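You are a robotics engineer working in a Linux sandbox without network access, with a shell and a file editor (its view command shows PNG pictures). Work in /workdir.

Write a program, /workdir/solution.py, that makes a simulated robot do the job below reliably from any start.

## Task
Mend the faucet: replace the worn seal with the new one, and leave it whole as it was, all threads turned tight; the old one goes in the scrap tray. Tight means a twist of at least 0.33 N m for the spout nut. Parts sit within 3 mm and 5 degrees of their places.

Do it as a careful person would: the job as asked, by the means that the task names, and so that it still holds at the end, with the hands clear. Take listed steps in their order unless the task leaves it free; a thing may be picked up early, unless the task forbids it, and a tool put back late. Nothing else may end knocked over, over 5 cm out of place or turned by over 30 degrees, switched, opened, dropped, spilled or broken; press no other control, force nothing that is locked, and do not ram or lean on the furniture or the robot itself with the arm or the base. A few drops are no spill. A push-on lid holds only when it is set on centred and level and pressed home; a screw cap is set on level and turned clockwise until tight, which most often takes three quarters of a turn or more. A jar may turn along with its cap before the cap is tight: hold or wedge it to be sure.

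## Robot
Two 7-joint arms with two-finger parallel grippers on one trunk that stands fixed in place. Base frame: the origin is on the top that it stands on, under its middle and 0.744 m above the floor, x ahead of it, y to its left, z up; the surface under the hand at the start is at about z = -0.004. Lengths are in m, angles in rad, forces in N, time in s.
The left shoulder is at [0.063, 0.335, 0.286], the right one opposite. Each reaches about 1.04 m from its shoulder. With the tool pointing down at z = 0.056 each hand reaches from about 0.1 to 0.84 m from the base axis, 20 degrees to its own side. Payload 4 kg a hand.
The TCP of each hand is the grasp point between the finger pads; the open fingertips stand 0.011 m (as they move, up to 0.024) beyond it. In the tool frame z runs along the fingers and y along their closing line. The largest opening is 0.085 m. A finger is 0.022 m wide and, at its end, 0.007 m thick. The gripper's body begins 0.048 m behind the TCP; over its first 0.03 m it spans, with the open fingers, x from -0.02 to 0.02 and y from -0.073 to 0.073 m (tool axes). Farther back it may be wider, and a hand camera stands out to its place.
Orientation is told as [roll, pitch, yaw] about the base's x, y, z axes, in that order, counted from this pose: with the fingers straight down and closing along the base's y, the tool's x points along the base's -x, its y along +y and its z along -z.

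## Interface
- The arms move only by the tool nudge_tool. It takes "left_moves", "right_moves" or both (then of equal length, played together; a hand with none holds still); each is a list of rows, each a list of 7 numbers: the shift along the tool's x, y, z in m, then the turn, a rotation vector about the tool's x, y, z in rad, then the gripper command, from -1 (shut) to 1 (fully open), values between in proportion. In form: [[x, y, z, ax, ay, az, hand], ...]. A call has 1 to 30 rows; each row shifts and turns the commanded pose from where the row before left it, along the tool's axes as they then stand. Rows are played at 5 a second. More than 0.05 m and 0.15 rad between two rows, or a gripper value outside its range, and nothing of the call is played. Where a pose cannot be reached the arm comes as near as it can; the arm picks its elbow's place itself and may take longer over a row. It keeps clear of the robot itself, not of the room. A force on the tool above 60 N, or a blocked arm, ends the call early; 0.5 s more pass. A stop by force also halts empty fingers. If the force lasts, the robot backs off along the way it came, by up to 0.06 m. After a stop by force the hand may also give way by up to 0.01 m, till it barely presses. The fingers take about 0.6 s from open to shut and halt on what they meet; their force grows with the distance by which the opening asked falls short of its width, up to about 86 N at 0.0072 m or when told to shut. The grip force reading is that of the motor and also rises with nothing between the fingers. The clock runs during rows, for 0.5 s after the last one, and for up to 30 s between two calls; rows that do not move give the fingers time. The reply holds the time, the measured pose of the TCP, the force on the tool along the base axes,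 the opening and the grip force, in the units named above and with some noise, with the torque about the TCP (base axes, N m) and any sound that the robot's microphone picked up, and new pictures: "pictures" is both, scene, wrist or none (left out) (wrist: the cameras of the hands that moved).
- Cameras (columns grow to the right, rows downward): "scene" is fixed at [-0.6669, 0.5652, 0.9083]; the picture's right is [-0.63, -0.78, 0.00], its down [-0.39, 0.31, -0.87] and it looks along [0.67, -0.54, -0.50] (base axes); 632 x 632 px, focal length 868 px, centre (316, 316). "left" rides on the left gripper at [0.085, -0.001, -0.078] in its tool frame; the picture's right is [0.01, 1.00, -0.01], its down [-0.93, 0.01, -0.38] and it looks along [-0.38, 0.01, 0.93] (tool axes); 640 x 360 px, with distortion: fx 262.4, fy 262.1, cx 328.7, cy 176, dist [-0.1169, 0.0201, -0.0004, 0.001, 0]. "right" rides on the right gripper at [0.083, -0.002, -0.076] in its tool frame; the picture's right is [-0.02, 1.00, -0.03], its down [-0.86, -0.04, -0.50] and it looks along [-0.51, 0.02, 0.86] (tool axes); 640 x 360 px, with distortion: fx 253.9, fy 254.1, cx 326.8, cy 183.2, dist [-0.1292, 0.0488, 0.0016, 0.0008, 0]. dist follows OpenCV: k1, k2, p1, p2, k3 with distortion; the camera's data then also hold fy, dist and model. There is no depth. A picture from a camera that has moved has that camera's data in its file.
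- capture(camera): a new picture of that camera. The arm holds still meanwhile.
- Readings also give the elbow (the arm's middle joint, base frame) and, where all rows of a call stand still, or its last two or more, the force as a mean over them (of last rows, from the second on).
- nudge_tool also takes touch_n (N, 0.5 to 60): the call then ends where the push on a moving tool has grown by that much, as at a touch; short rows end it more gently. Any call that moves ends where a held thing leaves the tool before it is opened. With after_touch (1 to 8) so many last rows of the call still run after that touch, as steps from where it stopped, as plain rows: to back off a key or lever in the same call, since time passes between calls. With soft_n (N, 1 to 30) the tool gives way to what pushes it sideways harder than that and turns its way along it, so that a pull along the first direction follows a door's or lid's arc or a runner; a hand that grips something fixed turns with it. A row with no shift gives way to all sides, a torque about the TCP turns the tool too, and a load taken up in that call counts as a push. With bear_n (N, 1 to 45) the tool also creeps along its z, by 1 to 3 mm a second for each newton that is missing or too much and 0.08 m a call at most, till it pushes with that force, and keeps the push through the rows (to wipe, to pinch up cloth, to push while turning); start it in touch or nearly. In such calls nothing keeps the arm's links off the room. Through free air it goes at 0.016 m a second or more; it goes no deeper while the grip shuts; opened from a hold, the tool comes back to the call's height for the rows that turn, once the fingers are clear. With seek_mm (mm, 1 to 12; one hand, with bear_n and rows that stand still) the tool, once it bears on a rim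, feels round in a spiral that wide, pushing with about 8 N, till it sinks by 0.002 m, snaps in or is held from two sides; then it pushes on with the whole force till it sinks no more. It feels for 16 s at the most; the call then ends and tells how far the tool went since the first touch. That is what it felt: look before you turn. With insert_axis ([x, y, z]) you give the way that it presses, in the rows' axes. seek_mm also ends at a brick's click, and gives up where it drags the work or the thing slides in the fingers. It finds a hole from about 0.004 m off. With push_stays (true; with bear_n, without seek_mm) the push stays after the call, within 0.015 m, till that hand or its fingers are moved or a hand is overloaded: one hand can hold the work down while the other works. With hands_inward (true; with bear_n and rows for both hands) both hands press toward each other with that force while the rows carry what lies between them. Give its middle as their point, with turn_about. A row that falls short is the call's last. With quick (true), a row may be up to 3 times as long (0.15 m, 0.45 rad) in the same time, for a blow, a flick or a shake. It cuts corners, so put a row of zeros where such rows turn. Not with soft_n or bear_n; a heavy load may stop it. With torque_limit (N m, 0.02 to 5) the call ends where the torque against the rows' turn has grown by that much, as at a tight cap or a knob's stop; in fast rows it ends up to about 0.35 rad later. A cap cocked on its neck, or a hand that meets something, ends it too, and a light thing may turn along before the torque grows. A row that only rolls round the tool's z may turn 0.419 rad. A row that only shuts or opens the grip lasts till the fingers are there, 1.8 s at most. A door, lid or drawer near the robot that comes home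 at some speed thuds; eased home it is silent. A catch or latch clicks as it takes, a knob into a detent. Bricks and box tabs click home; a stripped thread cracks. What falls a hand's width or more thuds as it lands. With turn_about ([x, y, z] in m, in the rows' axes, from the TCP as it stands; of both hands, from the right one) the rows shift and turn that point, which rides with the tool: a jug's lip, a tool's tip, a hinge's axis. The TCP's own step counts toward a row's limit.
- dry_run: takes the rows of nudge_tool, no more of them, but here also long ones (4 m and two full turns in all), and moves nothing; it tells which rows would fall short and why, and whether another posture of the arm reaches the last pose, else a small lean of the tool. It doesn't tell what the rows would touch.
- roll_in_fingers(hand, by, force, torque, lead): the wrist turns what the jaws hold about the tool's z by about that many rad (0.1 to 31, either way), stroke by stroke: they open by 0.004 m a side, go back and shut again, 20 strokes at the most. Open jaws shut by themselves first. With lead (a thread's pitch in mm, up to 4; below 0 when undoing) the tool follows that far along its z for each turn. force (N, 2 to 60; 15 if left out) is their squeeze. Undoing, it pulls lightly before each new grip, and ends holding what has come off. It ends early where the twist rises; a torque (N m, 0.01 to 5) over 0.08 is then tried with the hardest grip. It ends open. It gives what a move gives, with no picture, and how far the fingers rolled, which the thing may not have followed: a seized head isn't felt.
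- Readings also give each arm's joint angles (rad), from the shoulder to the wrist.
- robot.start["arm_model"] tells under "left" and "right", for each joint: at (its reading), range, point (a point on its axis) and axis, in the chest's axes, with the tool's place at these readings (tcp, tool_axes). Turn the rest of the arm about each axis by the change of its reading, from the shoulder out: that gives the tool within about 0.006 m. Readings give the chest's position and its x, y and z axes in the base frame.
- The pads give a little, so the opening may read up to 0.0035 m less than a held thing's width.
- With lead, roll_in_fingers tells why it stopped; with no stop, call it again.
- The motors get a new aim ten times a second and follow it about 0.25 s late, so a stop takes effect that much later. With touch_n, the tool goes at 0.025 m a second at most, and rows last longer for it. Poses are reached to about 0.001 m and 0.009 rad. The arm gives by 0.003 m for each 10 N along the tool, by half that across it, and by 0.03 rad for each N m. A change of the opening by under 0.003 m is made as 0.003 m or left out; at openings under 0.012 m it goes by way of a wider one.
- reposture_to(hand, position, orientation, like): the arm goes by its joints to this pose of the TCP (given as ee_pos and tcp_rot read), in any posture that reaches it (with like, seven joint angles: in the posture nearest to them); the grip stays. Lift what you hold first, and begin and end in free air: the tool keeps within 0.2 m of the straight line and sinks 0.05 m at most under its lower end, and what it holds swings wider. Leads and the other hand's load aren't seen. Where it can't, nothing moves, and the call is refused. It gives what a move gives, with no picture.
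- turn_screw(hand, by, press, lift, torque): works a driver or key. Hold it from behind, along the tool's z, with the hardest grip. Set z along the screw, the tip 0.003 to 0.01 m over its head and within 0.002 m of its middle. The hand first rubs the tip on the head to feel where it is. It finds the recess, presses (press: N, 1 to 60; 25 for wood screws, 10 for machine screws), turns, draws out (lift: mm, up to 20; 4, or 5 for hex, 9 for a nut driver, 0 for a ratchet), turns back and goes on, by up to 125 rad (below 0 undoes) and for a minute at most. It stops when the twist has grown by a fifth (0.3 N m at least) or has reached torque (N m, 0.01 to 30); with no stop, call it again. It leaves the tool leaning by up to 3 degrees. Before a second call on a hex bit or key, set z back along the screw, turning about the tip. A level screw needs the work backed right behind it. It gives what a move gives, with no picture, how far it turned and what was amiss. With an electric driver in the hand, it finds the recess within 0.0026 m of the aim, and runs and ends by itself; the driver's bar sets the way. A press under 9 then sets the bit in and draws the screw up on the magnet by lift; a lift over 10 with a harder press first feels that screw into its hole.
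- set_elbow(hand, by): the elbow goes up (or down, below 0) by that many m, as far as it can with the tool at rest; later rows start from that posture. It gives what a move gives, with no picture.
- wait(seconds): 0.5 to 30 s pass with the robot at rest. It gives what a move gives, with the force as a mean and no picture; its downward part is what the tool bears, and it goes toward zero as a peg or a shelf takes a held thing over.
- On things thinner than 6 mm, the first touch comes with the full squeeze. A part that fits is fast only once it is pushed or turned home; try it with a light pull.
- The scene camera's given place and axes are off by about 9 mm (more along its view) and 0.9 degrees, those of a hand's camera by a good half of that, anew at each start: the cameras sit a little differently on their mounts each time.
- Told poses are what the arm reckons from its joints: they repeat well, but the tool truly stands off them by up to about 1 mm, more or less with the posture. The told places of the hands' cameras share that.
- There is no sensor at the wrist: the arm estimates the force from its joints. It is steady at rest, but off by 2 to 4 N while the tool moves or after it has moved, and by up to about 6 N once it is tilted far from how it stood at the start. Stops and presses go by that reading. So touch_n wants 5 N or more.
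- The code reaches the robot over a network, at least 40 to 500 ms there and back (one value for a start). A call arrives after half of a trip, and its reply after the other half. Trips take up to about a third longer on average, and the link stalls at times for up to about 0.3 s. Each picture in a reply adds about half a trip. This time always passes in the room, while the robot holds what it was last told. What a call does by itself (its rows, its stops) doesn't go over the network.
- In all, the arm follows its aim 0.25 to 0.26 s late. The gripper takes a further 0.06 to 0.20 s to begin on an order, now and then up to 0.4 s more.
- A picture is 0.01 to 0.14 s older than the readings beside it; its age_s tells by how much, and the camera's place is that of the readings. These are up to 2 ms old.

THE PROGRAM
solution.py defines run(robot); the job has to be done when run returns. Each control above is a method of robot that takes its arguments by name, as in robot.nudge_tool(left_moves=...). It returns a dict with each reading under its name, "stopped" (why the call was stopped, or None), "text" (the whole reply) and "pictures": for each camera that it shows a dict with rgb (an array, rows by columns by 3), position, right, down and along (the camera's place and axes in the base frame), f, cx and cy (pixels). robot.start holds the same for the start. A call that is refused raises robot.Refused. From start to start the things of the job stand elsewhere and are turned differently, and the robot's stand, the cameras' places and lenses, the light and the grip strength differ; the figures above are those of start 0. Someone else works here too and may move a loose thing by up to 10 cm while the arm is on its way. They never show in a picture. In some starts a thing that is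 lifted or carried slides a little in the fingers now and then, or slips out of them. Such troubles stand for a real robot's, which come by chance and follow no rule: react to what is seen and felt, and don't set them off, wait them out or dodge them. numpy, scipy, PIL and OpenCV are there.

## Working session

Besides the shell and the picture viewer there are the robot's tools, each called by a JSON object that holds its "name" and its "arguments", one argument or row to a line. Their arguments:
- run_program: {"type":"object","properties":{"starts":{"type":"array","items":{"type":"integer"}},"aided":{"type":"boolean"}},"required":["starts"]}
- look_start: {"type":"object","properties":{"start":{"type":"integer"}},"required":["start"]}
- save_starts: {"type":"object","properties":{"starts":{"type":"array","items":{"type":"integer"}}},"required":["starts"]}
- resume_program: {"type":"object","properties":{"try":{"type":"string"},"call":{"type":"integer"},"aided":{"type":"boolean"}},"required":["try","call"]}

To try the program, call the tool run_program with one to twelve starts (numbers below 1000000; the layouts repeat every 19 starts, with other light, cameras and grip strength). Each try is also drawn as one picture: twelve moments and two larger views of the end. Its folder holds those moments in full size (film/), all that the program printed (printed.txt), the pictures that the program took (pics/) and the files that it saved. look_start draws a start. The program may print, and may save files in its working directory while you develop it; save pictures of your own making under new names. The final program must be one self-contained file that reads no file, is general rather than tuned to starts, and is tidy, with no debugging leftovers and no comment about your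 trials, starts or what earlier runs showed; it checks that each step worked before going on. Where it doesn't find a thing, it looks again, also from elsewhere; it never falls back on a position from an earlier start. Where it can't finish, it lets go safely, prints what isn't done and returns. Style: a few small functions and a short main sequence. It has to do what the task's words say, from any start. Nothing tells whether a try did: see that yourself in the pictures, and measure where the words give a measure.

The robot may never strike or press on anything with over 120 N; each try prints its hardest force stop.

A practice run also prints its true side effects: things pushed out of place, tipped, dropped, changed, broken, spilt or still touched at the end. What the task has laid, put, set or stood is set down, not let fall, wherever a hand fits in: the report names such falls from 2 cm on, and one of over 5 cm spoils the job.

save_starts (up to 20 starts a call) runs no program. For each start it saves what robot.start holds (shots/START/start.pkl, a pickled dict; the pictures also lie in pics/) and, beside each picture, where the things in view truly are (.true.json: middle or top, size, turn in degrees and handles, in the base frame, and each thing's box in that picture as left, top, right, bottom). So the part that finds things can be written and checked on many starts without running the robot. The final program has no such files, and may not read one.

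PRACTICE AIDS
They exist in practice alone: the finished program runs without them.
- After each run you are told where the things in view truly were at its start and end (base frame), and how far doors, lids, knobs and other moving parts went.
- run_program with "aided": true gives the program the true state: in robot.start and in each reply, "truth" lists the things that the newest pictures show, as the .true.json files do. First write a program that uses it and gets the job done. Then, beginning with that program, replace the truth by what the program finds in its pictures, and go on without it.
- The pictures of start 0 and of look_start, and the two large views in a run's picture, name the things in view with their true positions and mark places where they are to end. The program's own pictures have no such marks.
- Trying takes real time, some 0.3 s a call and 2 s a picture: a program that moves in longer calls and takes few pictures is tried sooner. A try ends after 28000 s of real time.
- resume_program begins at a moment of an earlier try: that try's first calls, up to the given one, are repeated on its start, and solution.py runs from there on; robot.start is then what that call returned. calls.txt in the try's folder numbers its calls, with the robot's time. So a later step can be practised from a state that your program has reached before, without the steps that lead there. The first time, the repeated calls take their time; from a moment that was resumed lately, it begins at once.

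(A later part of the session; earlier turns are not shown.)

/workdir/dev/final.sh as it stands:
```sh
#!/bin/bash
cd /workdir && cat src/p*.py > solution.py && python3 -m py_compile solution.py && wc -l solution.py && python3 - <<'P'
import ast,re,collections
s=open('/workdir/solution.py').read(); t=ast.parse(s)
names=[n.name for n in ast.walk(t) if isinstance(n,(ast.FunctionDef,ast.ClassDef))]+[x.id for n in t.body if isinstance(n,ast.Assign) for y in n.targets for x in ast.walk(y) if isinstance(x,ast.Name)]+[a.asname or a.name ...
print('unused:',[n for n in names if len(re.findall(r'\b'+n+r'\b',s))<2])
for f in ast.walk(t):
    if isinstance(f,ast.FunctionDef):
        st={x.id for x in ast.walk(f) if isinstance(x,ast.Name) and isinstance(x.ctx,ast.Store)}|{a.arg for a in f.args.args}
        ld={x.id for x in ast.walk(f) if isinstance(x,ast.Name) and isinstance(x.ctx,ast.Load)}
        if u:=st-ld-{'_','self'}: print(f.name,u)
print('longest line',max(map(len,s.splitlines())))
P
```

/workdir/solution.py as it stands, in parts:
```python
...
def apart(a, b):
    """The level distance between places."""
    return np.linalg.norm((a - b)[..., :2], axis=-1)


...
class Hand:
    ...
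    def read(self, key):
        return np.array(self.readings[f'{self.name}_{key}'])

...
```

```bash
cd /workdir && cat src/p*.py | sed -n 520,960p
```

```text
    return grids[peak(scores * (apart(grids, near) < reach) * (1 - 8 * np.abs(grids - near)[..., 2]))]


def red_rectangles(view):
    """Middles and long directions of the tray-sized red patches in a picture."""
    grid = level_grid(BENCH + 0.015 * UP, 0.66, 0.003)
    mask = cv2.morphologyEx((tint(view.sample(grid))[..., 0] > RED).astype(np.uint8), cv2.MORPH_CLOSE, disc(2))
    for contour in cv2.findContours(mask, cv2.RETR_EXTERNAL, cv2.CHAIN_APPROX_SIMPLE)[0]:
        (column, row), sides, angle = cv2.minAreaRect(contour)
        short, long = 0.003 * np.sort(sides)
        if 0.06 < short < 0.115 and 0.08 < long < 0.14 and cv2.contourArea(cv2.convexHull(contour)) > 0.84 * np.prod(sides):
            yield grid[round(row), round(column)], (90 * (sides[0] > sides[1]) - angle) * DEG


def find_tray(views):
    """The middle and long direction of the red rectangle that most pictures agree on, or None."""
    seen = np.array([[*place, angle] for view in views for place, angle in red_rectangles(view)])
    if not len(seen):
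        return None
    seen = seen[max(cdist(seen[:, :2], seen[:, :2]) < 0.015, key=sum)]
    return np.median(seen[:, :3], axis=0), np.angle(np.exp(2j * seen[:, 3]).sum()) / 2


def blue_rings(views):
    """Places where most pictures agree on a blue ring on the bench, best first."""
    grid = level_grid(BENCH + 0.004 * UP, 0.66, 0.002)
    votes = 0
    for view in views:
        blue = (tint(view.sample(grid)) @ [-1, 1] > 0.45).astype(np.float32)
        hole, band, round_it = (mean_over(blue, mask) for mask in (disc(5), disc(13, 9), disc(20, 17)))
        votes += cv2.dilate((band - hole - round_it).clip(0) ** 2, disc(3))
    return best_places(grid, blur(votes, 2))


def greyness(view):
    """1 where a picture is as colourless as chrome, 0 where it is as warm as the bench."""
    warm = tint(view.hand.bench) @ [1, -1]
    return ((warm - tint(view.rgb) @ [1, -1]) / max(warm, 0.2)).clip(0, 1).astype(np.float32)


def outline_fits(views, grid, middles, halves):
    """For each yaw, likely places of a chrome part and how clearly both ends of all its spans show there. Span 3 is on its rod."""
    greys = [(view, greyness(view)) for view in views]
    rods = sum(cv2.morphologyEx(np.nan_to_num(v.sample(grid + middles[3] * UP, grey)), cv2.MORPH_TOPHAT, disc(7)) for v, grey in greys)
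    spots = grid.reshape(-1, 3)[np.argsort(blur(rods, 1), None)[-2500:]]
    beyond = halves * (0.15 + 0.002 / apart(halves, 0)[:, None])
    probes = np.concatenate([middles + end * (halves + outside * beyond) for outside in (-1, 1) for end in (-1, 1)])
    for yaw in np.arange(0, 360, 4) * DEG:
        turn = attitude(yaw) @ DOWN
        places = spots - at_height(turn @ middles[3], 0)
        seen = np.nan_to_num([v.sample(places[:, None] + probes @ turn.T, grey) for v, grey in greys])
        inside, outside = np.moveaxis(seen.reshape(len(views), len(places), 2, 2, -1), 2, 0)
        without_best_view = np.sort((inside - outside).clip(0).min(2), axis=0)[:-1]
        yield yaw, places, np.exp(np.log(without_best_view.mean(0) + 0.03).mean(1))


# ---------------------------------------------------------------- getting to know the site

class Site:
    """What is known of the bench and the faucet, and which hand does what."""

    def __init__(self, robot):
        readings = dict(robot.start)
        self.hand, self.helper = self.hands = [Hand(robot, name, readings) for name in ('right', 'left')]
        self.views = [View(hand, robot.start['pictures'][hand.name]) for hand in self.hands]
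        self.places = {}  # of the parts that lie about, by name: the place and the yaws at which it can be taken
        self.yaws = {}  # of the hand for each part on the faucet
        self.searched, self.tried = [], []  # places round which, and at which, a missing part has been looked for
        self.strokes = 0  # through which the nut stayed on its thread
        self.skew = 0  # by which the lever turns as it is pressed on
        self.room = self.foot = self.facing = self.scale = None

    def on_axis(self, height):
        return self.foot + self.scale * height * UP

    def in_slab(self, points):
        return (np.abs((points - self.foot) @ attitude(self.facing)) < SLAB).all(-1)

    def note_place(self, part, place, yaw=0.0):
        self.places[part.name] = place, [yaw] if part.length else YAWS
        self.room.posts[part.name] = [place, place + 0.65 * part.length * heading(yaw)], 0.03

    def note_spout(self):
        """Notes that the spout stands out from the faucet."""
        self.room.posts[SPOUT.name] = [self.foot + out * heading(self.yaws[SPOUT]) + 0.12 * UP for out in (0.06, 0.11, 0.15)], 0.035

    def untried(self, part, places):
        """Tells for each place whether a missing part may be there."""
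        off_others = [apart(places, place) > 0.035 for name, (place, _) in self.places.items() if name != part.name]
        return np.all(off_others + [apart(places, place) > 0.012 for place in (self.foot, *self.tried)], axis=0)

    def end_search(self):
        self.searched, self.tried = [], []

    def margin(self, hand, p, R, ignoring=()):
        """How far a hand keeps from things and from its joints' ends at one or many places."""
        ease = np.minimum(hand.ease(p, R), hand.ease(p + 0.14 * UP, R))
        gap = (self.room.gaps(p[..., None, :] + HAND_BALLS[:, :3] @ R.T, ignoring) - HAND_BALLS[:, 3]).min(-1)
        return np.minimum(gap, np.where(ease > 0, 0.15 * ease, ease - 1)) + 0.005 * ease

    def roomiest(self, hand, poses, ignoring=()):
        return max(poses, key=lambda pose: self.margin(hand, *pose, ignoring))

    def access(self, hand, part, places, yaws):
        """The margin of the best grasp of a part at one or many places."""
        return np.max([self.margin(hand, *grasp(part, places, yaw, part.lean), [part.name]) for yaw in yaws], axis=0)

    def free_spot(self, hand, part, later=()):
        """A bare place near the faucet, and the yaws there, at which a hand can lay a part and later hands can take it."""
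        spots = self.room.cells[self.room.bare > 0.04, 0] + self.foot[2] * UP
        if not len(spots):
            raise Trouble('no bare place was found on the bench')
        choices, scores = YAWS[:, None] if part.length else [YAWS], []
        for yaws in choices:
            margins = [self.room.bare_round(spots + out * heading(yaws[0])) - 0.04 for out in np.arange(0, part.length + 0.01, 0.04)]
            margins += [self.access(*use, spots, yaws) for use in [(hand, part), *later]]
            scores.append(np.min(margins, axis=0).clip(max=0.035) - 0.04 * apart(spots, self.foot))
        choice, spot = peak(np.array(scores))
        return spots[spot], choices[choice]

    def make_way(self, hand):
        """Sends the other hand aside."""
        for other in self.hands:
            if other is not hand and apart(other.p, other.aside[0]) > 0.01:
                other.park()


def grasp(part, place, yaw, lean=0.0):
    """The hand's pose when it holds a part that rests at a place, level or tipped."""
    R = attitude(yaw + part.turn, part.pitch + lean)
    return place + np.sin(lean) * part.width / 2 * UP - R @ part.hold, R


def descend(site, hand, poses, height, ignoring=()):
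    """Comes down to a height over the roomiest of some poses and gives its place. An empty or cramped hand feels its way."""
    p, R = site.roomiest(hand, poses, ignoring)
    hand.travel(p + height * UP, R, warily=not hand.load or site.margin(hand, p + height * UP, R, ignoring) < 0.012)
    return p


def survey(site):
    """Pictures of the bench from both hands, and a try of how hard they grip."""
    for hand in site.hands:
        hand.jaws(0)
        hand.strength = np.clip(hand.read('finger_force'), 35, 90)
        hand.jaws(0.02)
        hand.swing_aside()
        site.views.append(hand.look())
    for hand in site.hands:
        for x, y, z in (0.55, 0.22, 0.42), (0.24, 0.12, 0.45):
            hand.travel(np.array([x, y * hand.side, z]), attitude(-hand.side * 90 * DEG), None)
            site.views.append(hand.look())
        hand.travel(*hand.aside, None)
        hand.bench = bench_colour([view for view in site.views if view.hand is hand])


def look_round(hand, place):
    """Pictures of the bench round a place, from high up and from all sides."""
    views = []
    for yaw in bearing(place - hand.shoulder) + np.linspace(-135, 135, 4) * DEG:
        out = place - 0.08 * heading(yaw) - hand.shoulder
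        p = hand.shoulder + np.clip(apart(out, 0), 0.33, 0.5) * heading(np.clip(bearing(out), -1.2, 1.2))
        hand.travel(at_height(p, HIGH), attitude(yaw + bearing(p - hand.shoulder) - bearing(place - hand.shoulder)))
        views.append(hand.look())
    return views


def circle(site, hand, dot):
    """Close pictures of the faucet's top from all round."""
    site.make_way(hand)
    stances = [(0, (0.05, -0.07, 0.09)), (25, (0, 0.05, 0.14)), (-25, (0.03, 0, 0.1)),
               (0, (0.03, 0.08, 0.08)), (25, (0, 0, 0.09)), (0, (0.01, 0, 0.06))]
    views = []
    for k, turn in enumerate(np.linspace(-130, 130, 6) * DEG):
        for pitch, offset in stances[k:] + stances[:k]:
            R = attitude(bearing(hand.shoulder - dot) - hand.side * turn, pitch * DEG)
            if hand.ease(dot - R @ offset, R) > 0.05:
                hand.travel(dot - R @ offset, R, None if views else HIGH)
                views.append(hand.look())
                break
    return views


def find_faucet(site):
    """Finds the red dot on the faucet's axis and the ways that lever and spout point; the hand on the spout's side helps."""
    for dot in dot_candidates(site.views):
        dot, _ = calibrate(site.views, dot, 0.03)
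        close = circle(site, site.helper, dot) + circle(site, site.hand, dot)
        site.views += close
        dot, agreeing = calibrate(site.views, dot, 0.02)
        if sum(view in agreeing for view in close) > len(close) / 2:
            site.facing, spout = rod_bearing(site.views, dot, HANDLE), rod_bearing(site.views, dot, TUBE)
            site.yaws = {LEVER: site.facing, SPOUT: spout}
            site.helper, site.hand = sorted(site.hands, key=lambda hand: abs(wrap(bearing(hand.shoulder - dot) - spout)))
            return dot
    raise Trouble('the faucet was not found')


def map_bench(site, dot):
    """Finds the new seal and maps what stands on the bench."""
    site.make_way(site.hand)
    site.views += look_round(site.hand, next(blue_rings(site.views)))
    seal, foot = at_height(next(blue_rings(site.views)), 0), at_height(dot, 0)
    site.foot = foot
    site.room = room = Room(site.views, site.in_slab)
    lever, spout = heading(site.facing), heading(site.yaws[SPOUT])
    for out in 0, 0.04 * lever, 0.06 * spout, 0.12 * spout:
        room.clear_above(foot + out + 0.045 * UP, 0.075)
    room.posts['arms'] = [at_height(hand.shoulder, 0.6) for hand in site.hands], 0.07
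    room.posts['column'] = [foot + 0.17 * UP], 0.035
    room.posts[LEVER.name] = [foot + 0.06 * lever + 0.19 * UP], 0.03
    site.note_spout()
    room.clear_above(seal - CELL * UP, 0.04)
    site.note_place(NEW_SEAL, seal)


def feel_bench(site, dot):
    """Feels the bench's height, which with the dot's height tells the faucet's size."""
    hand = site.hand
    site.make_way(hand)
    spot, yaws = site.free_spot(hand, RING)
    descend(site, hand, [grasp(RING, spot, yaw) for yaw in yaws], 0.035)
    site.foot[2] = min(hand.sink(0, force, 0.002, 0.04) for force in (7, 9)) - fingertip(hand.read('finger_gap'))
    site.scale = (dot[2] - site.foot[2]) / DOT_Z
    site.places[NEW_SEAL.name][0][2] = site.foot[2]
    if abs(site.foot[2]) > 0.02:
        raise Trouble('the bench was not felt where it was seen')


# ---------------------------------------------------------------- looking for parts

def likeness(site, view, part, grid, step):
    """How much each point of a grid on the bench looks like the place under a part's top."""
    if part is LEVER:
        top = grid + site.scale * TIPPED_DOT_Z * UP
        glare = cv2.erode((np.nan_to_num(view.sample(top)).min(-1) - 160) / 60, disc(0.006 / step)).clip(0, 1)  # it pales the dot
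        return (3 + 24 * glare) * dot_likeness(view, top, step).clip(0)
    gain = 1.8 if part.name == WORN_SEAL.name else 1  # it is as dull as the bench
    return gain * ring_likeness(view.sample(grid + site.scale * part.height * UP), step, site.scale * np.array(part.rims), part.blues)


def spot_of(site, part):
    """The place on the bench under the middle of a part's top."""
    place, yaws = site.places[part.name]
    return place + site.scale * part.height * np.sin(part.lean) * heading(yaws[0])


def sight(site, view, part):
    """Tells whether a close picture shows a part where it should lie, and notes its exact place."""
    spot, yaw = spot_of(site, part), site.places[part.name][1][0]
    grid = level_grid(spot, 0.05, 0.0005)
    score = likeness(site, view, part, grid, 0.0005) * (apart(grid, spot) < 0.02)
    best = peak(blur(score, 2))
    if score[best] < 0.43 or apart(grid[best], spot) > 0.016:
        return False
    if part is LEVER:
        yaw = rod_bearing([view], grid[best] + site.scale * TIPPED_DOT_Z * UP, TIPPED_HANDLE)
    site.note_place(part, grid[best] - site.scale * part.height * np.sin(part.lean) * heading(yaw), yaw)
    return True


def look_again(site, hand, place):
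    """A picture with the hand at a place, from another side than the last one."""
    descend(site, hand, [(place, attitude(angles(hand.R)[0] + turn)) for turn in YAWS[9:28]], 0)
    return hand.look()


def lying(part, lie):
    """Where a fallen part's underside is, from the bench under its hub, and its axes."""
    axes = attitude(0, lie[1] * DEG, lie[2] * DEG) @ DOWN
    return at_height(-axes[:, 2] * part.height / 2, lie[0]), axes


def fallen_pose(site, views, part, centre, reach, upright=False):
    """How well the pictures show the lever or the spout within reach of a place, and its place, yaw and lie."""
    fits, spans, grid = [], np.array(SHAPES[part].spans) / 1000, level_grid(centre, 0.1 + 0.6 * reach, 0.002)
    for lie in SHAPES[part].lies[:1 if upright else None]:
        origin, axes = lying(part, lie)
        middles, halves = origin + spans[:, :2] @ axes.T[::2], spans[:, 2:] @ axes.T * [1, 1, 0]
        for yaw, places, scores in outline_fits(views, grid, site.scale * middles, site.scale * halves):
            scores *= site.untried(part, places) * ~site.in_slab(places) * (1 - (apart(places, centre) / reach) ** 2)
            fits.append((scores.max(), places[scores.argmax()], yaw, lie))
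    return max(fits, key=lambda fit: fit[0])


def look_over(site, place):
    """Pictures round a place from the free hand that is best placed for it."""
    hand = min((hand for hand in site.hands if not hand.load), key=lambda hand: abs(apart(hand.shoulder, place) - 0.42))
    site.make_way(hand)
    site.room.carve(views := look_round(hand, place))
    return views


def likeliest_top(site, views, part):
    """The place on the bench or the slab over which most pictures show a part's top, and whether they show it clearly."""
    grid = level_grid(at_height(BENCH, site.foot[2]), 0.66, 0.0015)
    grid[site.in_slab(grid), 2] += site.scale * SLAB[2]
    votes = np.array([cv2.dilate(likeness(site, view, part, grid, 0.0015).clip(0, 1), disc(2)) ** 2 for view in views])
    votes = blur((votes.sum(0) - 0.8 * votes.max(0)) * site.untried(part, grid), 1)
    return grid[peak(votes)], votes.max() > 0.55


def search(site, part):
    """Looks round, farther afield each time; gives the likeliest place of a missing part."""
    lost_at, count = (site.searched or site.places.get(part.name, [site.foot]))[0], len(site.searched)
    site.searched.append(centre := lost_at + 0.14 * np.sqrt(count % 7) * heading(2.4 * count))
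    views = look_over(site, centre)
    place, clear = likeliest_top(site, views, part)
    return place if clear or not part.length else fallen_pose(site, views, part, centre, 0.45)[1]


def find_fallen(site, part):
    """The place, yaw and lie of the lever or the spout: the first that is clearly seen, else the best of several looks."""
    fits = []
    for _ in range(7):
        views = look_over(site, near := search(site, part))
        dot, upright = likeliest_top(site, views, part) if part is LEVER else (None, False)
        score, *pose = fallen_pose(site, views, part, dot if upright else near, 0.04, upright)
        if score > (0.15 if upright else 0.25):
            site.end_search()
            return pose
        site.tried.append(pose[0])
        fits.append((score, pose))
    score, pose = max(fits, key=lambda fit: fit[0])
    if score < 0.12:
        raise Trouble(f'the {part.name} was not found')
    return pose


# ---------------------------------------------------------------- taking parts

def straddle(site, hand, part, p, spare=0.02):
    """Lowers the open fingers round a part; tells whether they got all the way down."""
    hand.jaws(site.scale * part.width + spare)
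    hand.line(at_height(p, min(hand.p[2], p[2] + 0.03)))
    return hand.sink(p[2], 10, 0.004, 0.003) < 0.004


def check_hold(site, hand, part):
    if hand.read('finger_force') < 1.5 or part.force and abs(hand.read('finger_gap') - site.scale * part.width) > 0.004:
        raise Astray(f'the {part.name} is not in the fingers')


def grip(site, hand, part):
    hand.jaws(site.scale * part.width - (0.0085 * part.force / hand.strength or 0.01))
    check_hold(site, hand, part)
    hand.load = part


def cradle(hand, gap, detour):
    """Sets the fingers to a gap at which a seal is held, yet slides on the column; they need a run-up for each try."""
    for _ in range(5):
        if abs(hand.jaws(gap) - gap) < 0.00055:
            return
        hand.jaws(gap + detour)
    hand.jaws(gap)


def tamp(site, hand, seal, p):
    """Pushes a seal down onto its seat with the fingertips, which also tells that it is there."""
    hand.jaws(0.83 * site.scale * seal.width)
    short = hand.sink(p[2] - 0.003, 7, 0.005, 0.018)
    hand.line(hand.p + 0.005 * UP)
    if not 0.005 < short < 0.018:
        raise Astray(f'the {seal.name} is not on its seat')


def over_faucet(site, hand, part):
    """Brings the hand over the faucet's stem; gives its place when the part is on its seat."""
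    if part not in site.yaws:
        poses = [grasp(part, site.on_axis(part.seat), yaw) for yaw in YAWS]
        site.yaws[part] = angles(site.roomiest(hand, poses, ['column', SPOUT.name, NEW_SEAL.name])[1])[0]
    hand.travel(*grasp(part, site.on_axis(OVER_STEM + 0.035), site.yaws[part]))
    return grasp(part, site.on_axis(part.seat), site.yaws[part])[0]


def comes_along(hand, tug, slack):
    """Tugs at what is held and tells whether it follows."""
    start, before = hand.p, hand.measured()[0]
    hand.play(hand.straight(start + tug * UP, 0.004))
    free = hand.measured()[0][2] - before[2] > tug - slack
    if not free:
        hand.play([(start, hand.R)])
    return free


def lift_off(site, hand, part):
    """Draws a held part up over the stem. The robot may take a light hold for a loss, so the check comes at the top."""
    start, top = hand.p, grasp(part, site.on_axis(OVER_STEM + 0.005), 0)[0][2]
    for z, step in (min(start[2] + 0.024, top), 0.004), (top, 0.007), (top, 0.007):
        with suppress(Astray):
            hand.line(at_height(start, z), step)
    grip(site, hand, part)


def grip_seal(site, hand, seal, p):
    """Pinches the seal on its seat, which tells its middle and its width, and then holds it lightly."""
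    tamp(site, hand, seal, p)
    straddle(site, hand, seal, p, 0.01)
    before, across = hand.read('ee_pos'), hand.R[:, 1]
    pinched = hand.jaws(0.89 * site.scale * seal.width)
    hand.play([(hand.p + 0.8 * (hand.read('ee_pos') - before) @ across * across, hand.R)])
    hand.jaws(pinched + 0.007)
    cradle(hand, pinched + 0.00075, 0.007)
    hand.load = seal


def pull_off(site, hand, part):
    """Takes a pushed-on or loose part off the faucet; a lever that sits too tight is taken by its rod, where the pads hold better."""
    p = over_faucet(site, hand, part)
    if part.force:
        straddle(site, hand, part, p, 0.05 if part is SPOUT else 0.018)
        grip(site, hand, part)
    else:
        grip_seal(site, hand, part, p)
    if part is LEVER and not comes_along(hand, 0.024, 0.005):
        let_go(site, hand, part, 0.03)
        site.yaws[SHAPES[part].by_rod] = site.yaws[part]
        pull_off(site, hand, SHAPES[part].by_rod)
    else:
        lift_off(site, hand, part)


def hover(site, hand, part):
    """Brings the open hand over a part that lies about; gives its place for the grasp."""
    place, yaws = site.places[part.name]
    if site.access(hand, part, place, yaws) > -0.04:
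        with suppress(Trouble):
            return descend(site, hand, [grasp(part, place, yaw, part.lean) for yaw in yaws], 0.06, [part.name])
    raise Astray(f'the {part.name} is out of reach')


def pick_up(site, hand, part):
    """Picks a part up after a close look, from a second side if the first does not show it."""
    hand.jaws(0.085)
    site.tried.append(spot := spot_of(site, part))
    hover(site, hand, part)
    if not sight(site, hand.look(), part):
        if not sight(site, look_again(site, hand, spot + 0.13 * UP), part):
            raise Astray(f'the {part.name} was not found')
        hover(site, hand, part)
```

```bash
cd /workdir && cat src/p*.py | sed -n 960,1400p
```

```text
        hover(site, hand, part)
    site.end_search()
    place, yaws = site.places[part.name]
    p, R = grasp(part, place, yaws[0] if part.length else angles(hand.R)[0], part.lean)
    hand.travel(p + 0.04 * UP, R, None)
    if not straddle(site, hand, part, p):
        raise Astray(f'the {part.name} is not between the fingers')
    grip(site, hand, part)
    hand.line(hand.p + 0.04 * UP)


def slanted(part, pitch, turn):
    """The part as it is held round its middle, with the hand at another slant."""
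    depth = max(part.hold[2], 0.0232)
    return part._replace(pitch=pitch, turn=turn, lean=0, hold=(-0.66 * depth * np.sin(pitch), 0, depth))


def best_hold(site, part):
    """The free hand and the slant with which a part that lies about is best got at."""
    holds = [slanted(part, pitch * DEG, turn) for pitch in (0, -18, 18, -35, 35) for turn in ((0, np.pi) if part.length else [0])]
    uses = [(hand, hold) for hold in holds for hand in site.hands if not hand.load]
    return max(uses, key=lambda use: min(site.access(*use, *site.places[part.name]), 0.015))


def lay_out(site, hand, part):
    """Moves a round part into the open, unless this hand can get at it."""
    (arm, hold), where = best_hold(site, part), site.places[part.name]
    if site.access(hand, part, *where) < min(0.004, site.access(arm, hold, *where)):
        move(site, arm, hold, partial(lay_aside, later=[(hand, part)]))
        site.make_way(hand)


def keep_room(site, hand, part):
    """Keeps other parts from being laid where the hand will be when it picks this one up."""
    p, R = site.roomiest(hand, [grasp(part, spot_of(site, part), yaw) for yaw in YAWS], [part.name])
    for *centre, radius in HAND_BALLS[HAND_BALLS[:, 2] > -0.1]:
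        site.room.reserve(p + R @ centre, radius)


def take(site, hand, part):
    if part.name in site.places:
        if not part.length:
            lay_out(site, hand, part)
        pick_up(site, hand, part)
    elif part is NUT:
        unscrew(site, hand)
    else:
        pull_off(site, hand, part)
    site.places.pop(part.name, None)
    site.room.posts.pop(part.name, None)


# ---------------------------------------------------------------- putting parts

def let_go(site, hand, part, rise, spare=0.012):
    hand.jaws(site.scale * part.width + spare)
    hand.load = None
    hand.line(hand.p + rise * UP)


def lay_aside(site, hand, part, later=()):
    """Sets a held part down on a bare place of the bench; it is let go only once the bench bears it."""
    for _ in range(3):
        spot, yaws = site.free_spot(hand, part, later)
        p = descend(site, hand, [grasp(part, spot, yaw, part.lean) for yaw in yaws], 0.035)
        short = hand.sink(p[2] - 0.007)
        check_hold(site, hand, part)
        if 0.002 < short < 0.021:
            let_go(site, hand, part, 0.06)
            return site.note_place(part, spot, yaws[0])
        site.room.reserve(spot, 0.04)
    raise Trouble(f'no place was found for the {part.name}')


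def hold_aside(site, hand, part):
    hand.park()
    check_hold(site, hand, part)


def scrap(site, hand, seal):
    """Lays the worn seal in the tray, with the fingers opening along its length."""
    tray, floor = find_tray(site.views), site.foot
    for _ in range(4):
        if tray:
            floor = at_height(tray[0], site.foot[2] + 0.003)
            site.room.clear_above(floor + 0.02 * UP, 0.055)
            yaws = tray[1] + YAWS[np.abs(np.sin(YAWS)) > 0.75]
            p = descend(site, hand, [grasp(seal, floor + 0.02 * UP, yaw, lean * DEG) for yaw in yaws for lean in (14, 24)], 0.07)
            if (tray := find_tray([hand.look()])) and apart(tray[0], floor) < 0.015:
                break
        tray = find_tray(look_round(hand, floor))
    else:
        raise Trouble('the scrap tray was not found')
    hand.line(p + at_height(tray[0] - floor, 0.02))
    short = hand.sink(p[2] - 0.024, slack=0.018)
    check_hold(site, hand, seal)
    if short > 0.018:
        raise Trouble('the worn seal does not go into the scrap tray')
    let_go(site, hand, seal, 0.06, 0.005)
    site.note_place(seal, floor := at_height(tray[0], floor[2]))
    if not 0.4 < np.mean(tint(hand.look().sample(level_grid(floor, 0.034, 0.002)))[..., 0] > RED) < 0.92:
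        raise Astray('the worn seal is not in the scrap tray')


def slip_on(site, hand, seal):
    """Slides the new seal down the column, and eases the hold where it binds."""
    site.yaws[seal] = site.yaws[WORN_SEAL]
    p = over_faucet(site, hand, seal)
    hand.line(p + site.scale * 0.112 * UP)
    cradle(hand, 0.933 * site.scale * seal.width, -0.006)
    for _ in range(5):
        if hand.sink(p[2], 7, 0.004, 1) < 0.006:
            break
        if hand.read('finger_force') > 8:
            cradle(hand, hand.read('finger_gap') + 0.0005, -0.006)
    let_go(site, hand, seal, 0.018)
    tamp(site, hand, seal, p)


def hub_top(site, view, bottom):
    """Where a picture shows the chamfered top of the spout's hub, whose underside should be at a place."""
    *rims, flat = site.scale * np.array([0.0193, 0.0211, 0.0248, 0.0227])
    return ring_middle(view, bottom + site.scale * 0.053 * UP, 0.014, rims, [flat], np.arange(-0.01, 0.0141, 0.001))


def aim_spout(site, hand, bottom, goal):
    """Sights down the bore of the spout, which may have slid in the fingers, and brings it upright with its underside at a goal."""
    view, (p, R), yaw = hand.look(), hand.measured(), site.yaws[SPOUT]
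    top = hub_top(site, view, bottom)
    bottom = ring_middle(view, top - site.scale * 0.053 * UP, 0.011, [site.scale * SPOUT.rims[0]])
    upright = attitude(yaw, angles(R)[1] - (top - bottom) @ heading(yaw) / SPOUT.height)
    hand.travel(goal - upright @ R.T @ (bottom - p), upright, None)


def fit_spout(site, hand, spout):
    """Lowers the spout by sight. It would turn in the fingers before a catch is felt, so a look tells that it is on the column."""
    over_faucet(site, hand, spout)
    way = [site.on_axis(height) for height in (OVER_STEM + 0.035, OVER_STEM + 0.005, OVER_STEM, OVER_STEM - 0.01, 0.143)]
    for _ in range(4):
        for bottom, goal in zip(way, way[1:-1]):
            aim_spout(site, hand, bottom, goal)
        check_hold(site, hand, spout)
        hold = hand.p - way[-2]
        hand.sink((way[-1] + hold)[2], 6, 0.002, 0.012)
        if hub_top(site, hand.look(), way[-1])[2] < site.on_axis(0.2)[2]:
            if hand.sink((site.on_axis(spout.seat - 0.002) + hold)[2], 6, slack=0.015) < 0.015:
                let_go(site, hand, spout, 0.045)
                return site.note_spout()
        hand.line(way[0] + hold)
    raise Trouble('the spout does not go onto the column')


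def lower_onto(site, hand, part, proud=0.0):
    """Lowers a held part down the faucet's axis until it rests that much over its seat; feels for the way where it catches."""
    p = over_faucet(site, hand, part)
    hand.line(p + site.scale * (OVER_STEM - part.seat) * UP)
    for attempt, allowed in enumerate((0.016, 0.021, 0.024)):
        if attempt:
            hand.play([(hand.p, hand.R)] * 3, bear_n=10, seek_mm=5)
            hand.p, hand.R = hand.measured()
        short = hand.sink(p[2] + proud - 0.012, slack=1)
        check_hold(site, hand, part)
        if 0.002 < short < allowed:
            return
    rise_clear(site, hand)
    lay_aside(site, hand, part)
    raise Astray(f'the {part.name} did not come to rest on its seat')


def put_on(site, hand, part):
    lower_onto(site, hand, part)
    let_go(site, hand, part, 0.045)


def press_on(site, hand, part):
    """Sets a push fit on and presses it home with the fingertips."""
    hand.heard = ''
    put_on(site, hand, part)
    top = site.on_axis(part.seat + part.height) + fingertip(hand.jaws(sum(part.rims) - 0.007)) * UP
    hand.line(top + 0.02 * UP)
    for force in 46, 54:
        hand.sink(top[2] - 0.035, force, 0.0015, 1)
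        hand.line(hand.p + 0.01 * UP)
        if 'snap' in hand.heard:
            return
    if hand.sink(top[2]) > 0.003:
        raise Astray(f'the {part.name} is not home')


def fit_lever(site, hand, lever):
    """Presses the lever on and checks that it points as it did; a further try allows for how it has turned."""
    site.yaws[lever] = site.facing - site.skew
    press_on(site, hand, lever)
    dot = site.on_axis(DOT_Z)
    site.yaws[lever] = rod_bearing(circle(site, hand, dot), dot, HANDLE)
    if abs(off := wrap(site.yaws[lever] - site.facing)) > 2.5 * DEG:
        site.skew = np.clip(site.skew + 0.7 * off, -4 * DEG, 4 * DEG) * (abs(off) < 7 * DEG)
        raise Astray('the lever sits askew')


# ---------------------------------------------------------------- the nut

def full_stroke(site):
    """The yaws between which the hand can turn over the faucet."""
    return bearing(site.foot - site.hand.shoulder) + np.array([42, 318]) * DEG


def short_stroke(site):
    """The yaws between which the hand's camera stays away from the spout."""
    first, last = full_stroke(site)
    over = first + (site.yaws[SPOUT] + np.pi - first + 42 * DEG) % (2 * np.pi) - 42 * DEG
    return max((first, over - 65 * DEG), (over + 65 * DEG, last), key=np.diff)


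def turn_nut(hand, angle):
    if stop := hand.play(hand.helix(angle, hand.p - angle * LEAD * UP)):
        raise Trouble(stop)


def new_grip(site, hand, angle, rise, force=NUT.force):
    """Lets go of the nut, which has risen that far from its seat, and takes it again with the hand turned."""
    hand.jaws(site.scale * NUT.width + 0.011)
    hand.fly(hand.helix(angle, grasp(NUT, site.on_axis(NUT.seat) + rise * UP, 0)[0]))
    grip(site, hand, NUT._replace(force=force))


def unscrew(site, hand):
    """Turns the nut off its thread and counts the strokes."""
    site.yaws[NUT], last = full_stroke(site)
    stroke = last - site.yaws[NUT]
    straddle(site, hand, NUT, over_faucet(site, hand, NUT) + site.strokes * stroke * LEAD * UP, 0.012)
    grip(site, hand, NUT)
    while site.strokes < 20:
        turn_nut(hand, -stroke)
        if comes_along(hand, 0.005, 0.002):
            return lift_off(site, hand, NUT)
        site.strokes += 1
        new_grip(site, hand, stroke, site.strokes * stroke * LEAD)
    raise Trouble('the spout nut does not come off')


def steady_spout(site, helper):
    """The helping hand keeps the spout pointing as it did, since the nut drags it along."""
    yaw = site.yaws[SPOUT]
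    crest = site.on_axis(0.138) + site.scale * 0.121 * heading(yaw)
    slants = [attitude(yaw + np.pi, pitch * DEG, roll * DEG) for pitch in (-20, -30) for roll in (0, -15, 15)]
    p, R = site.roomiest(helper, [(crest - 0.0085 * R[:, 2], R) for R in slants], ['column', SPOUT.name])
    helper.jaws(0.06)
    helper.travel(p + 0.045 * UP, R)
    straddle(site, helper, SPOUT, p, 0.04)
    helper.jaws(site.scale * SPOUT.width + 0.001)


def tighten(site, hand):
    """Turns the nut step by step, gripping harder if the pads slip. The twist is read only roughly, so it has to pass what is asked by far."""
    left = stroke = np.ptp(short_stroke(site))
    readings, twist, force = [], 0, NUT.force
    for enough in np.linspace(1.9, 1.2, 240) * TIGHT:
        angle = 0.25 if twist < 0.25 else 0.08
        if angle > left:
            force *= 1.4 if twist > 0.4 else 1
            new_grip(site, hand, left - stroke, 0.001, force)
            left = stroke
        turn_nut(hand, angle)
        left -= angle
        readings.append(hand.read('ft_torque')[2])
        *_, second, twist = np.sort([0, *readings[-6:]]) - np.clip(np.median(readings[:15]), -0.1, 0.3)
        if second > enough or twist > 2.7 * TIGHT:
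            return
    raise Trouble('the spout nut does not get tight')


def screw_on(site, hand, nut):
    """Sets the nut on its thread, lets it settle, runs it down and tightens it."""
    site.yaws[nut], last = full_stroke(site)
    stroke = last - site.yaws[nut]
    lower_onto(site, hand, nut, 0.0095)
    for left in range(site.strokes + 1, 2, -1):
        new_grip(site, hand, -stroke, left * stroke * LEAD)
        hand.play([(hand.p - 0.001 * UP, hand.R)])
        turn_nut(hand, stroke)
    new_grip(site, hand, site.yaws[nut] - short_stroke(site)[1], 0.002)
    steady_spout(site, site.helper)
    tighten(site, hand)
    let_go(site, hand, nut, 0.07)
    let_go(site, site.helper, SPOUT, 0.05)
    site.make_way(hand)


# ---------------------------------------------------------------- a fallen lever or spout

def meetings(giver, taker, part, lie):
    """Pairs of poses in the air, the easiest first: one hand holds a part as it lay, the other has its rod from the part's top."""
    origin, axes = lying(part, lie)
    (p, R), (q, S) = (grasp(hold, 0, 0) for hold in (giver.load, SHAPES[part].by_rod))
    turns = (attitude(yaw, pitch * DEG, -lie[2] / 2 * DEG) @ DOWN for yaw in YAWS for pitch in (0, -25, 25))
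    pairs = [((MEETING + T @ p, T @ R), (MEETING + T @ (origin + axes @ q), T @ axes @ S)) for T in turns]
    pairs = [pair for pair in pairs if pair[0][1][1, 2] * giver.side < -0.4 > pair[1][1][1, 2] * taker.side]
    return sorted(pairs, key=lambda pair: -min(giver.ease(*pair[0]), taker.ease(*pair[1])))[:12]


def hand_over(site, holder, part, lie):
    """Passes a part to the other hand; gives the hand that holds it in the end."""
    other, = (hand for hand in site.hands if hand is not holder)
    holder.park()
    other.jaws(0.05)
    for offer, (p, R) in meetings(holder, other, part, lie):
        if holder.swing(*offer) and other.swing(p - 0.1 * R[:, 2], R):
            break
    else:
        raise Trouble(f'the {part.name} cannot be turned upright')
    with suppress(Trouble):
        other.line(p, touch_n=10)
        grip(site, other, SHAPES[part].by_rod)
        holder, other = other, holder
    other.jaws(other.read('finger_gap') + 0.02)
    other.load = None
    other.line(other.p - 0.1 * other.R[:, 2])
    other.swing_aside()
    holder.swing_aside()
    return holder


def stand_up(site, hand, part):
    """Takes the lever or the spout by its hub as it has fallen and lays it upright in the open, where this hand can get at it."""
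    place, yaw, lie = find_fallen(site, part)
    site.note_place(part, place, yaw)
    site.room.clear_above(place - 2 * CELL * UP, 0.07)
    arm, hub = best_hold(site, part._replace(width=lie[3]))
    site.make_way(arm)
    arm.jaws(hub.width + 0.02)
    p = hover(site, arm, hub)
    for spare in 0.02, 0.01, 0.003:
        if straddle(site, arm, hub, p, spare):
            break
    grip(site, arm, hub._replace(hold=tuple(hub.hold + (p - arm.p) @ arm.R)))
    site.end_search()
    arm.line(arm.p + 0.04 * UP)
    if lie[2]:
        arm = hand_over(site, arm, part, lie)
    lay_aside(site, arm, arm.load, [(hand, part)])


# ---------------------------------------------------------------- the job

def rise_clear(site, hand):
    """Draws a hand that is at the faucet straight up over its top."""
    if site.scale and apart(hand.p, site.foot) < 0.1 and hand.p[2] < 0.24:
        hand.line(at_height(hand.p, 0.24), 0.02)


def recover(site, part):
    """Frees the hand that has lost or missed a part and notes where it fell; one lost over the stem most likely slid down it."""
    hand = max(site.hands, key=lambda hand: (part.name == getattr(hand.load, 'name', None), apart(hand.p, hand.aside[0])))
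    if hand.load and apart(place := at_height(hand.p + hand.R @ hand.load.hold, site.foot[2]), site.foot) > 0.02:
        site.note_place(part, place)
    let_go(site, hand, part._replace(width=max(part.width, hand.read('finger_gap'))), 0.01, 0.018)
    rise_clear(site, hand)


def move(site, hand, part, put):
    """Takes a part from where it is and puts it somewhere; if it goes astray, it is looked for and taken again."""
    missing = False
    for _ in range(12):
        taken = False
        try:
            if missing and part.length:
                stand_up(site, hand, part)
            elif missing:
                site.note_place(part, search(site, part))
            site.make_way(hand)
            if not hand.load:
                take(site, hand, part)
            taken = True
            put(site, hand, hand.load)
            return rise_clear(site, hand)
        except Astray:
            was_held = taken or hand.load
            recover(site, part)
            missing = part.name in site.places or not was_held
    raise Trouble(f'the {part.name} has gone astray')


def give_up(site, hand):
    """Sets down what a hand holds, unless the faucet bears it, and takes the hand out of the way."""
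    if hand.load:
        underside = hand.p + hand.R @ hand.load.hold
        if apart(underside, site.foot) > 0.02 or underside[2] > site.on_axis(OVER_STEM - 0.012)[2]:
            lay_aside(site, hand, hand.load)
    hand.jaws(hand.read('finger_gap') + 0.012)
    rise_clear(site, hand)
    hand.park()


def mend(site):
    survey(site)
    dot = find_faucet(site)
    map_bench(site, dot)
    feel_bench(site, dot)
    hand, helper = site.hand, site.helper
    nearer = min(site.hands, key=lambda arm: apart(arm.shoulder, dot))  # a stretched arm is too weak for the push fits
    keep_room(site, hand, NEW_SEAL)
    move(site, nearer, LEVER, lay_aside)
    move(site, nearer, DOME, lay_aside)
    lay_out(site, hand, NEW_SEAL)
    keep_room(site, hand, NEW_SEAL)
    move(site, hand, NUT, lay_aside)
    move(site, hand, RING, lay_aside)
    move(site, helper, SPOUT, hold_aside)
    move(site, hand, WORN_SEAL, scrap)
    move(site, hand, NEW_SEAL, slip_on)
    move(site, helper, SPOUT, fit_spout)
    move(site, hand, RING, put_on)
    move(site, hand, NUT, screw_on)
    move(site, nearer, DOME, press_on)
    move(site, nearer, LEVER, fit_lever)
    nearer.park()


def run(robot):
    site = Site(robot)
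    try:
        mend(site)
    except (Trouble, robot.Refused) as trouble:
        for hand in sorted(site.hands, key=lambda hand: -apart(hand.p, hand.aside[0])):
            with suppress(Trouble, robot.Refused):
                give_up(site, hand)
        print(f'The faucet is not mended: {trouble}. Parts that are off it: {", ".join(site.places) or "none"}.')
```

```bash
cd /workdir && python3 - <<'P'
p='src/p6_job.py'
s=open(p).read()
s=s.replace("""    except (Trouble, robot.Refused) as trouble:
        for hand in sorted(site.hands, key=lambda hand: -apart(hand.p, hand.aside[0])):
            with suppress(Trouble, robot.Refused):""","""    except (Trouble, ValueError, robot.Refused) as trouble:
        for hand in sorted(site.hands, key=lambda hand: -apart(hand.p, hand.aside[0])):
            with suppress(Trouble, ValueError, robot.Refused):""")
open(p,'w').write(s)
P
dev/final.sh; cp solution.py old/solution_050.py
```

```text
1387 solution.py
unused: []
longest line 149
```

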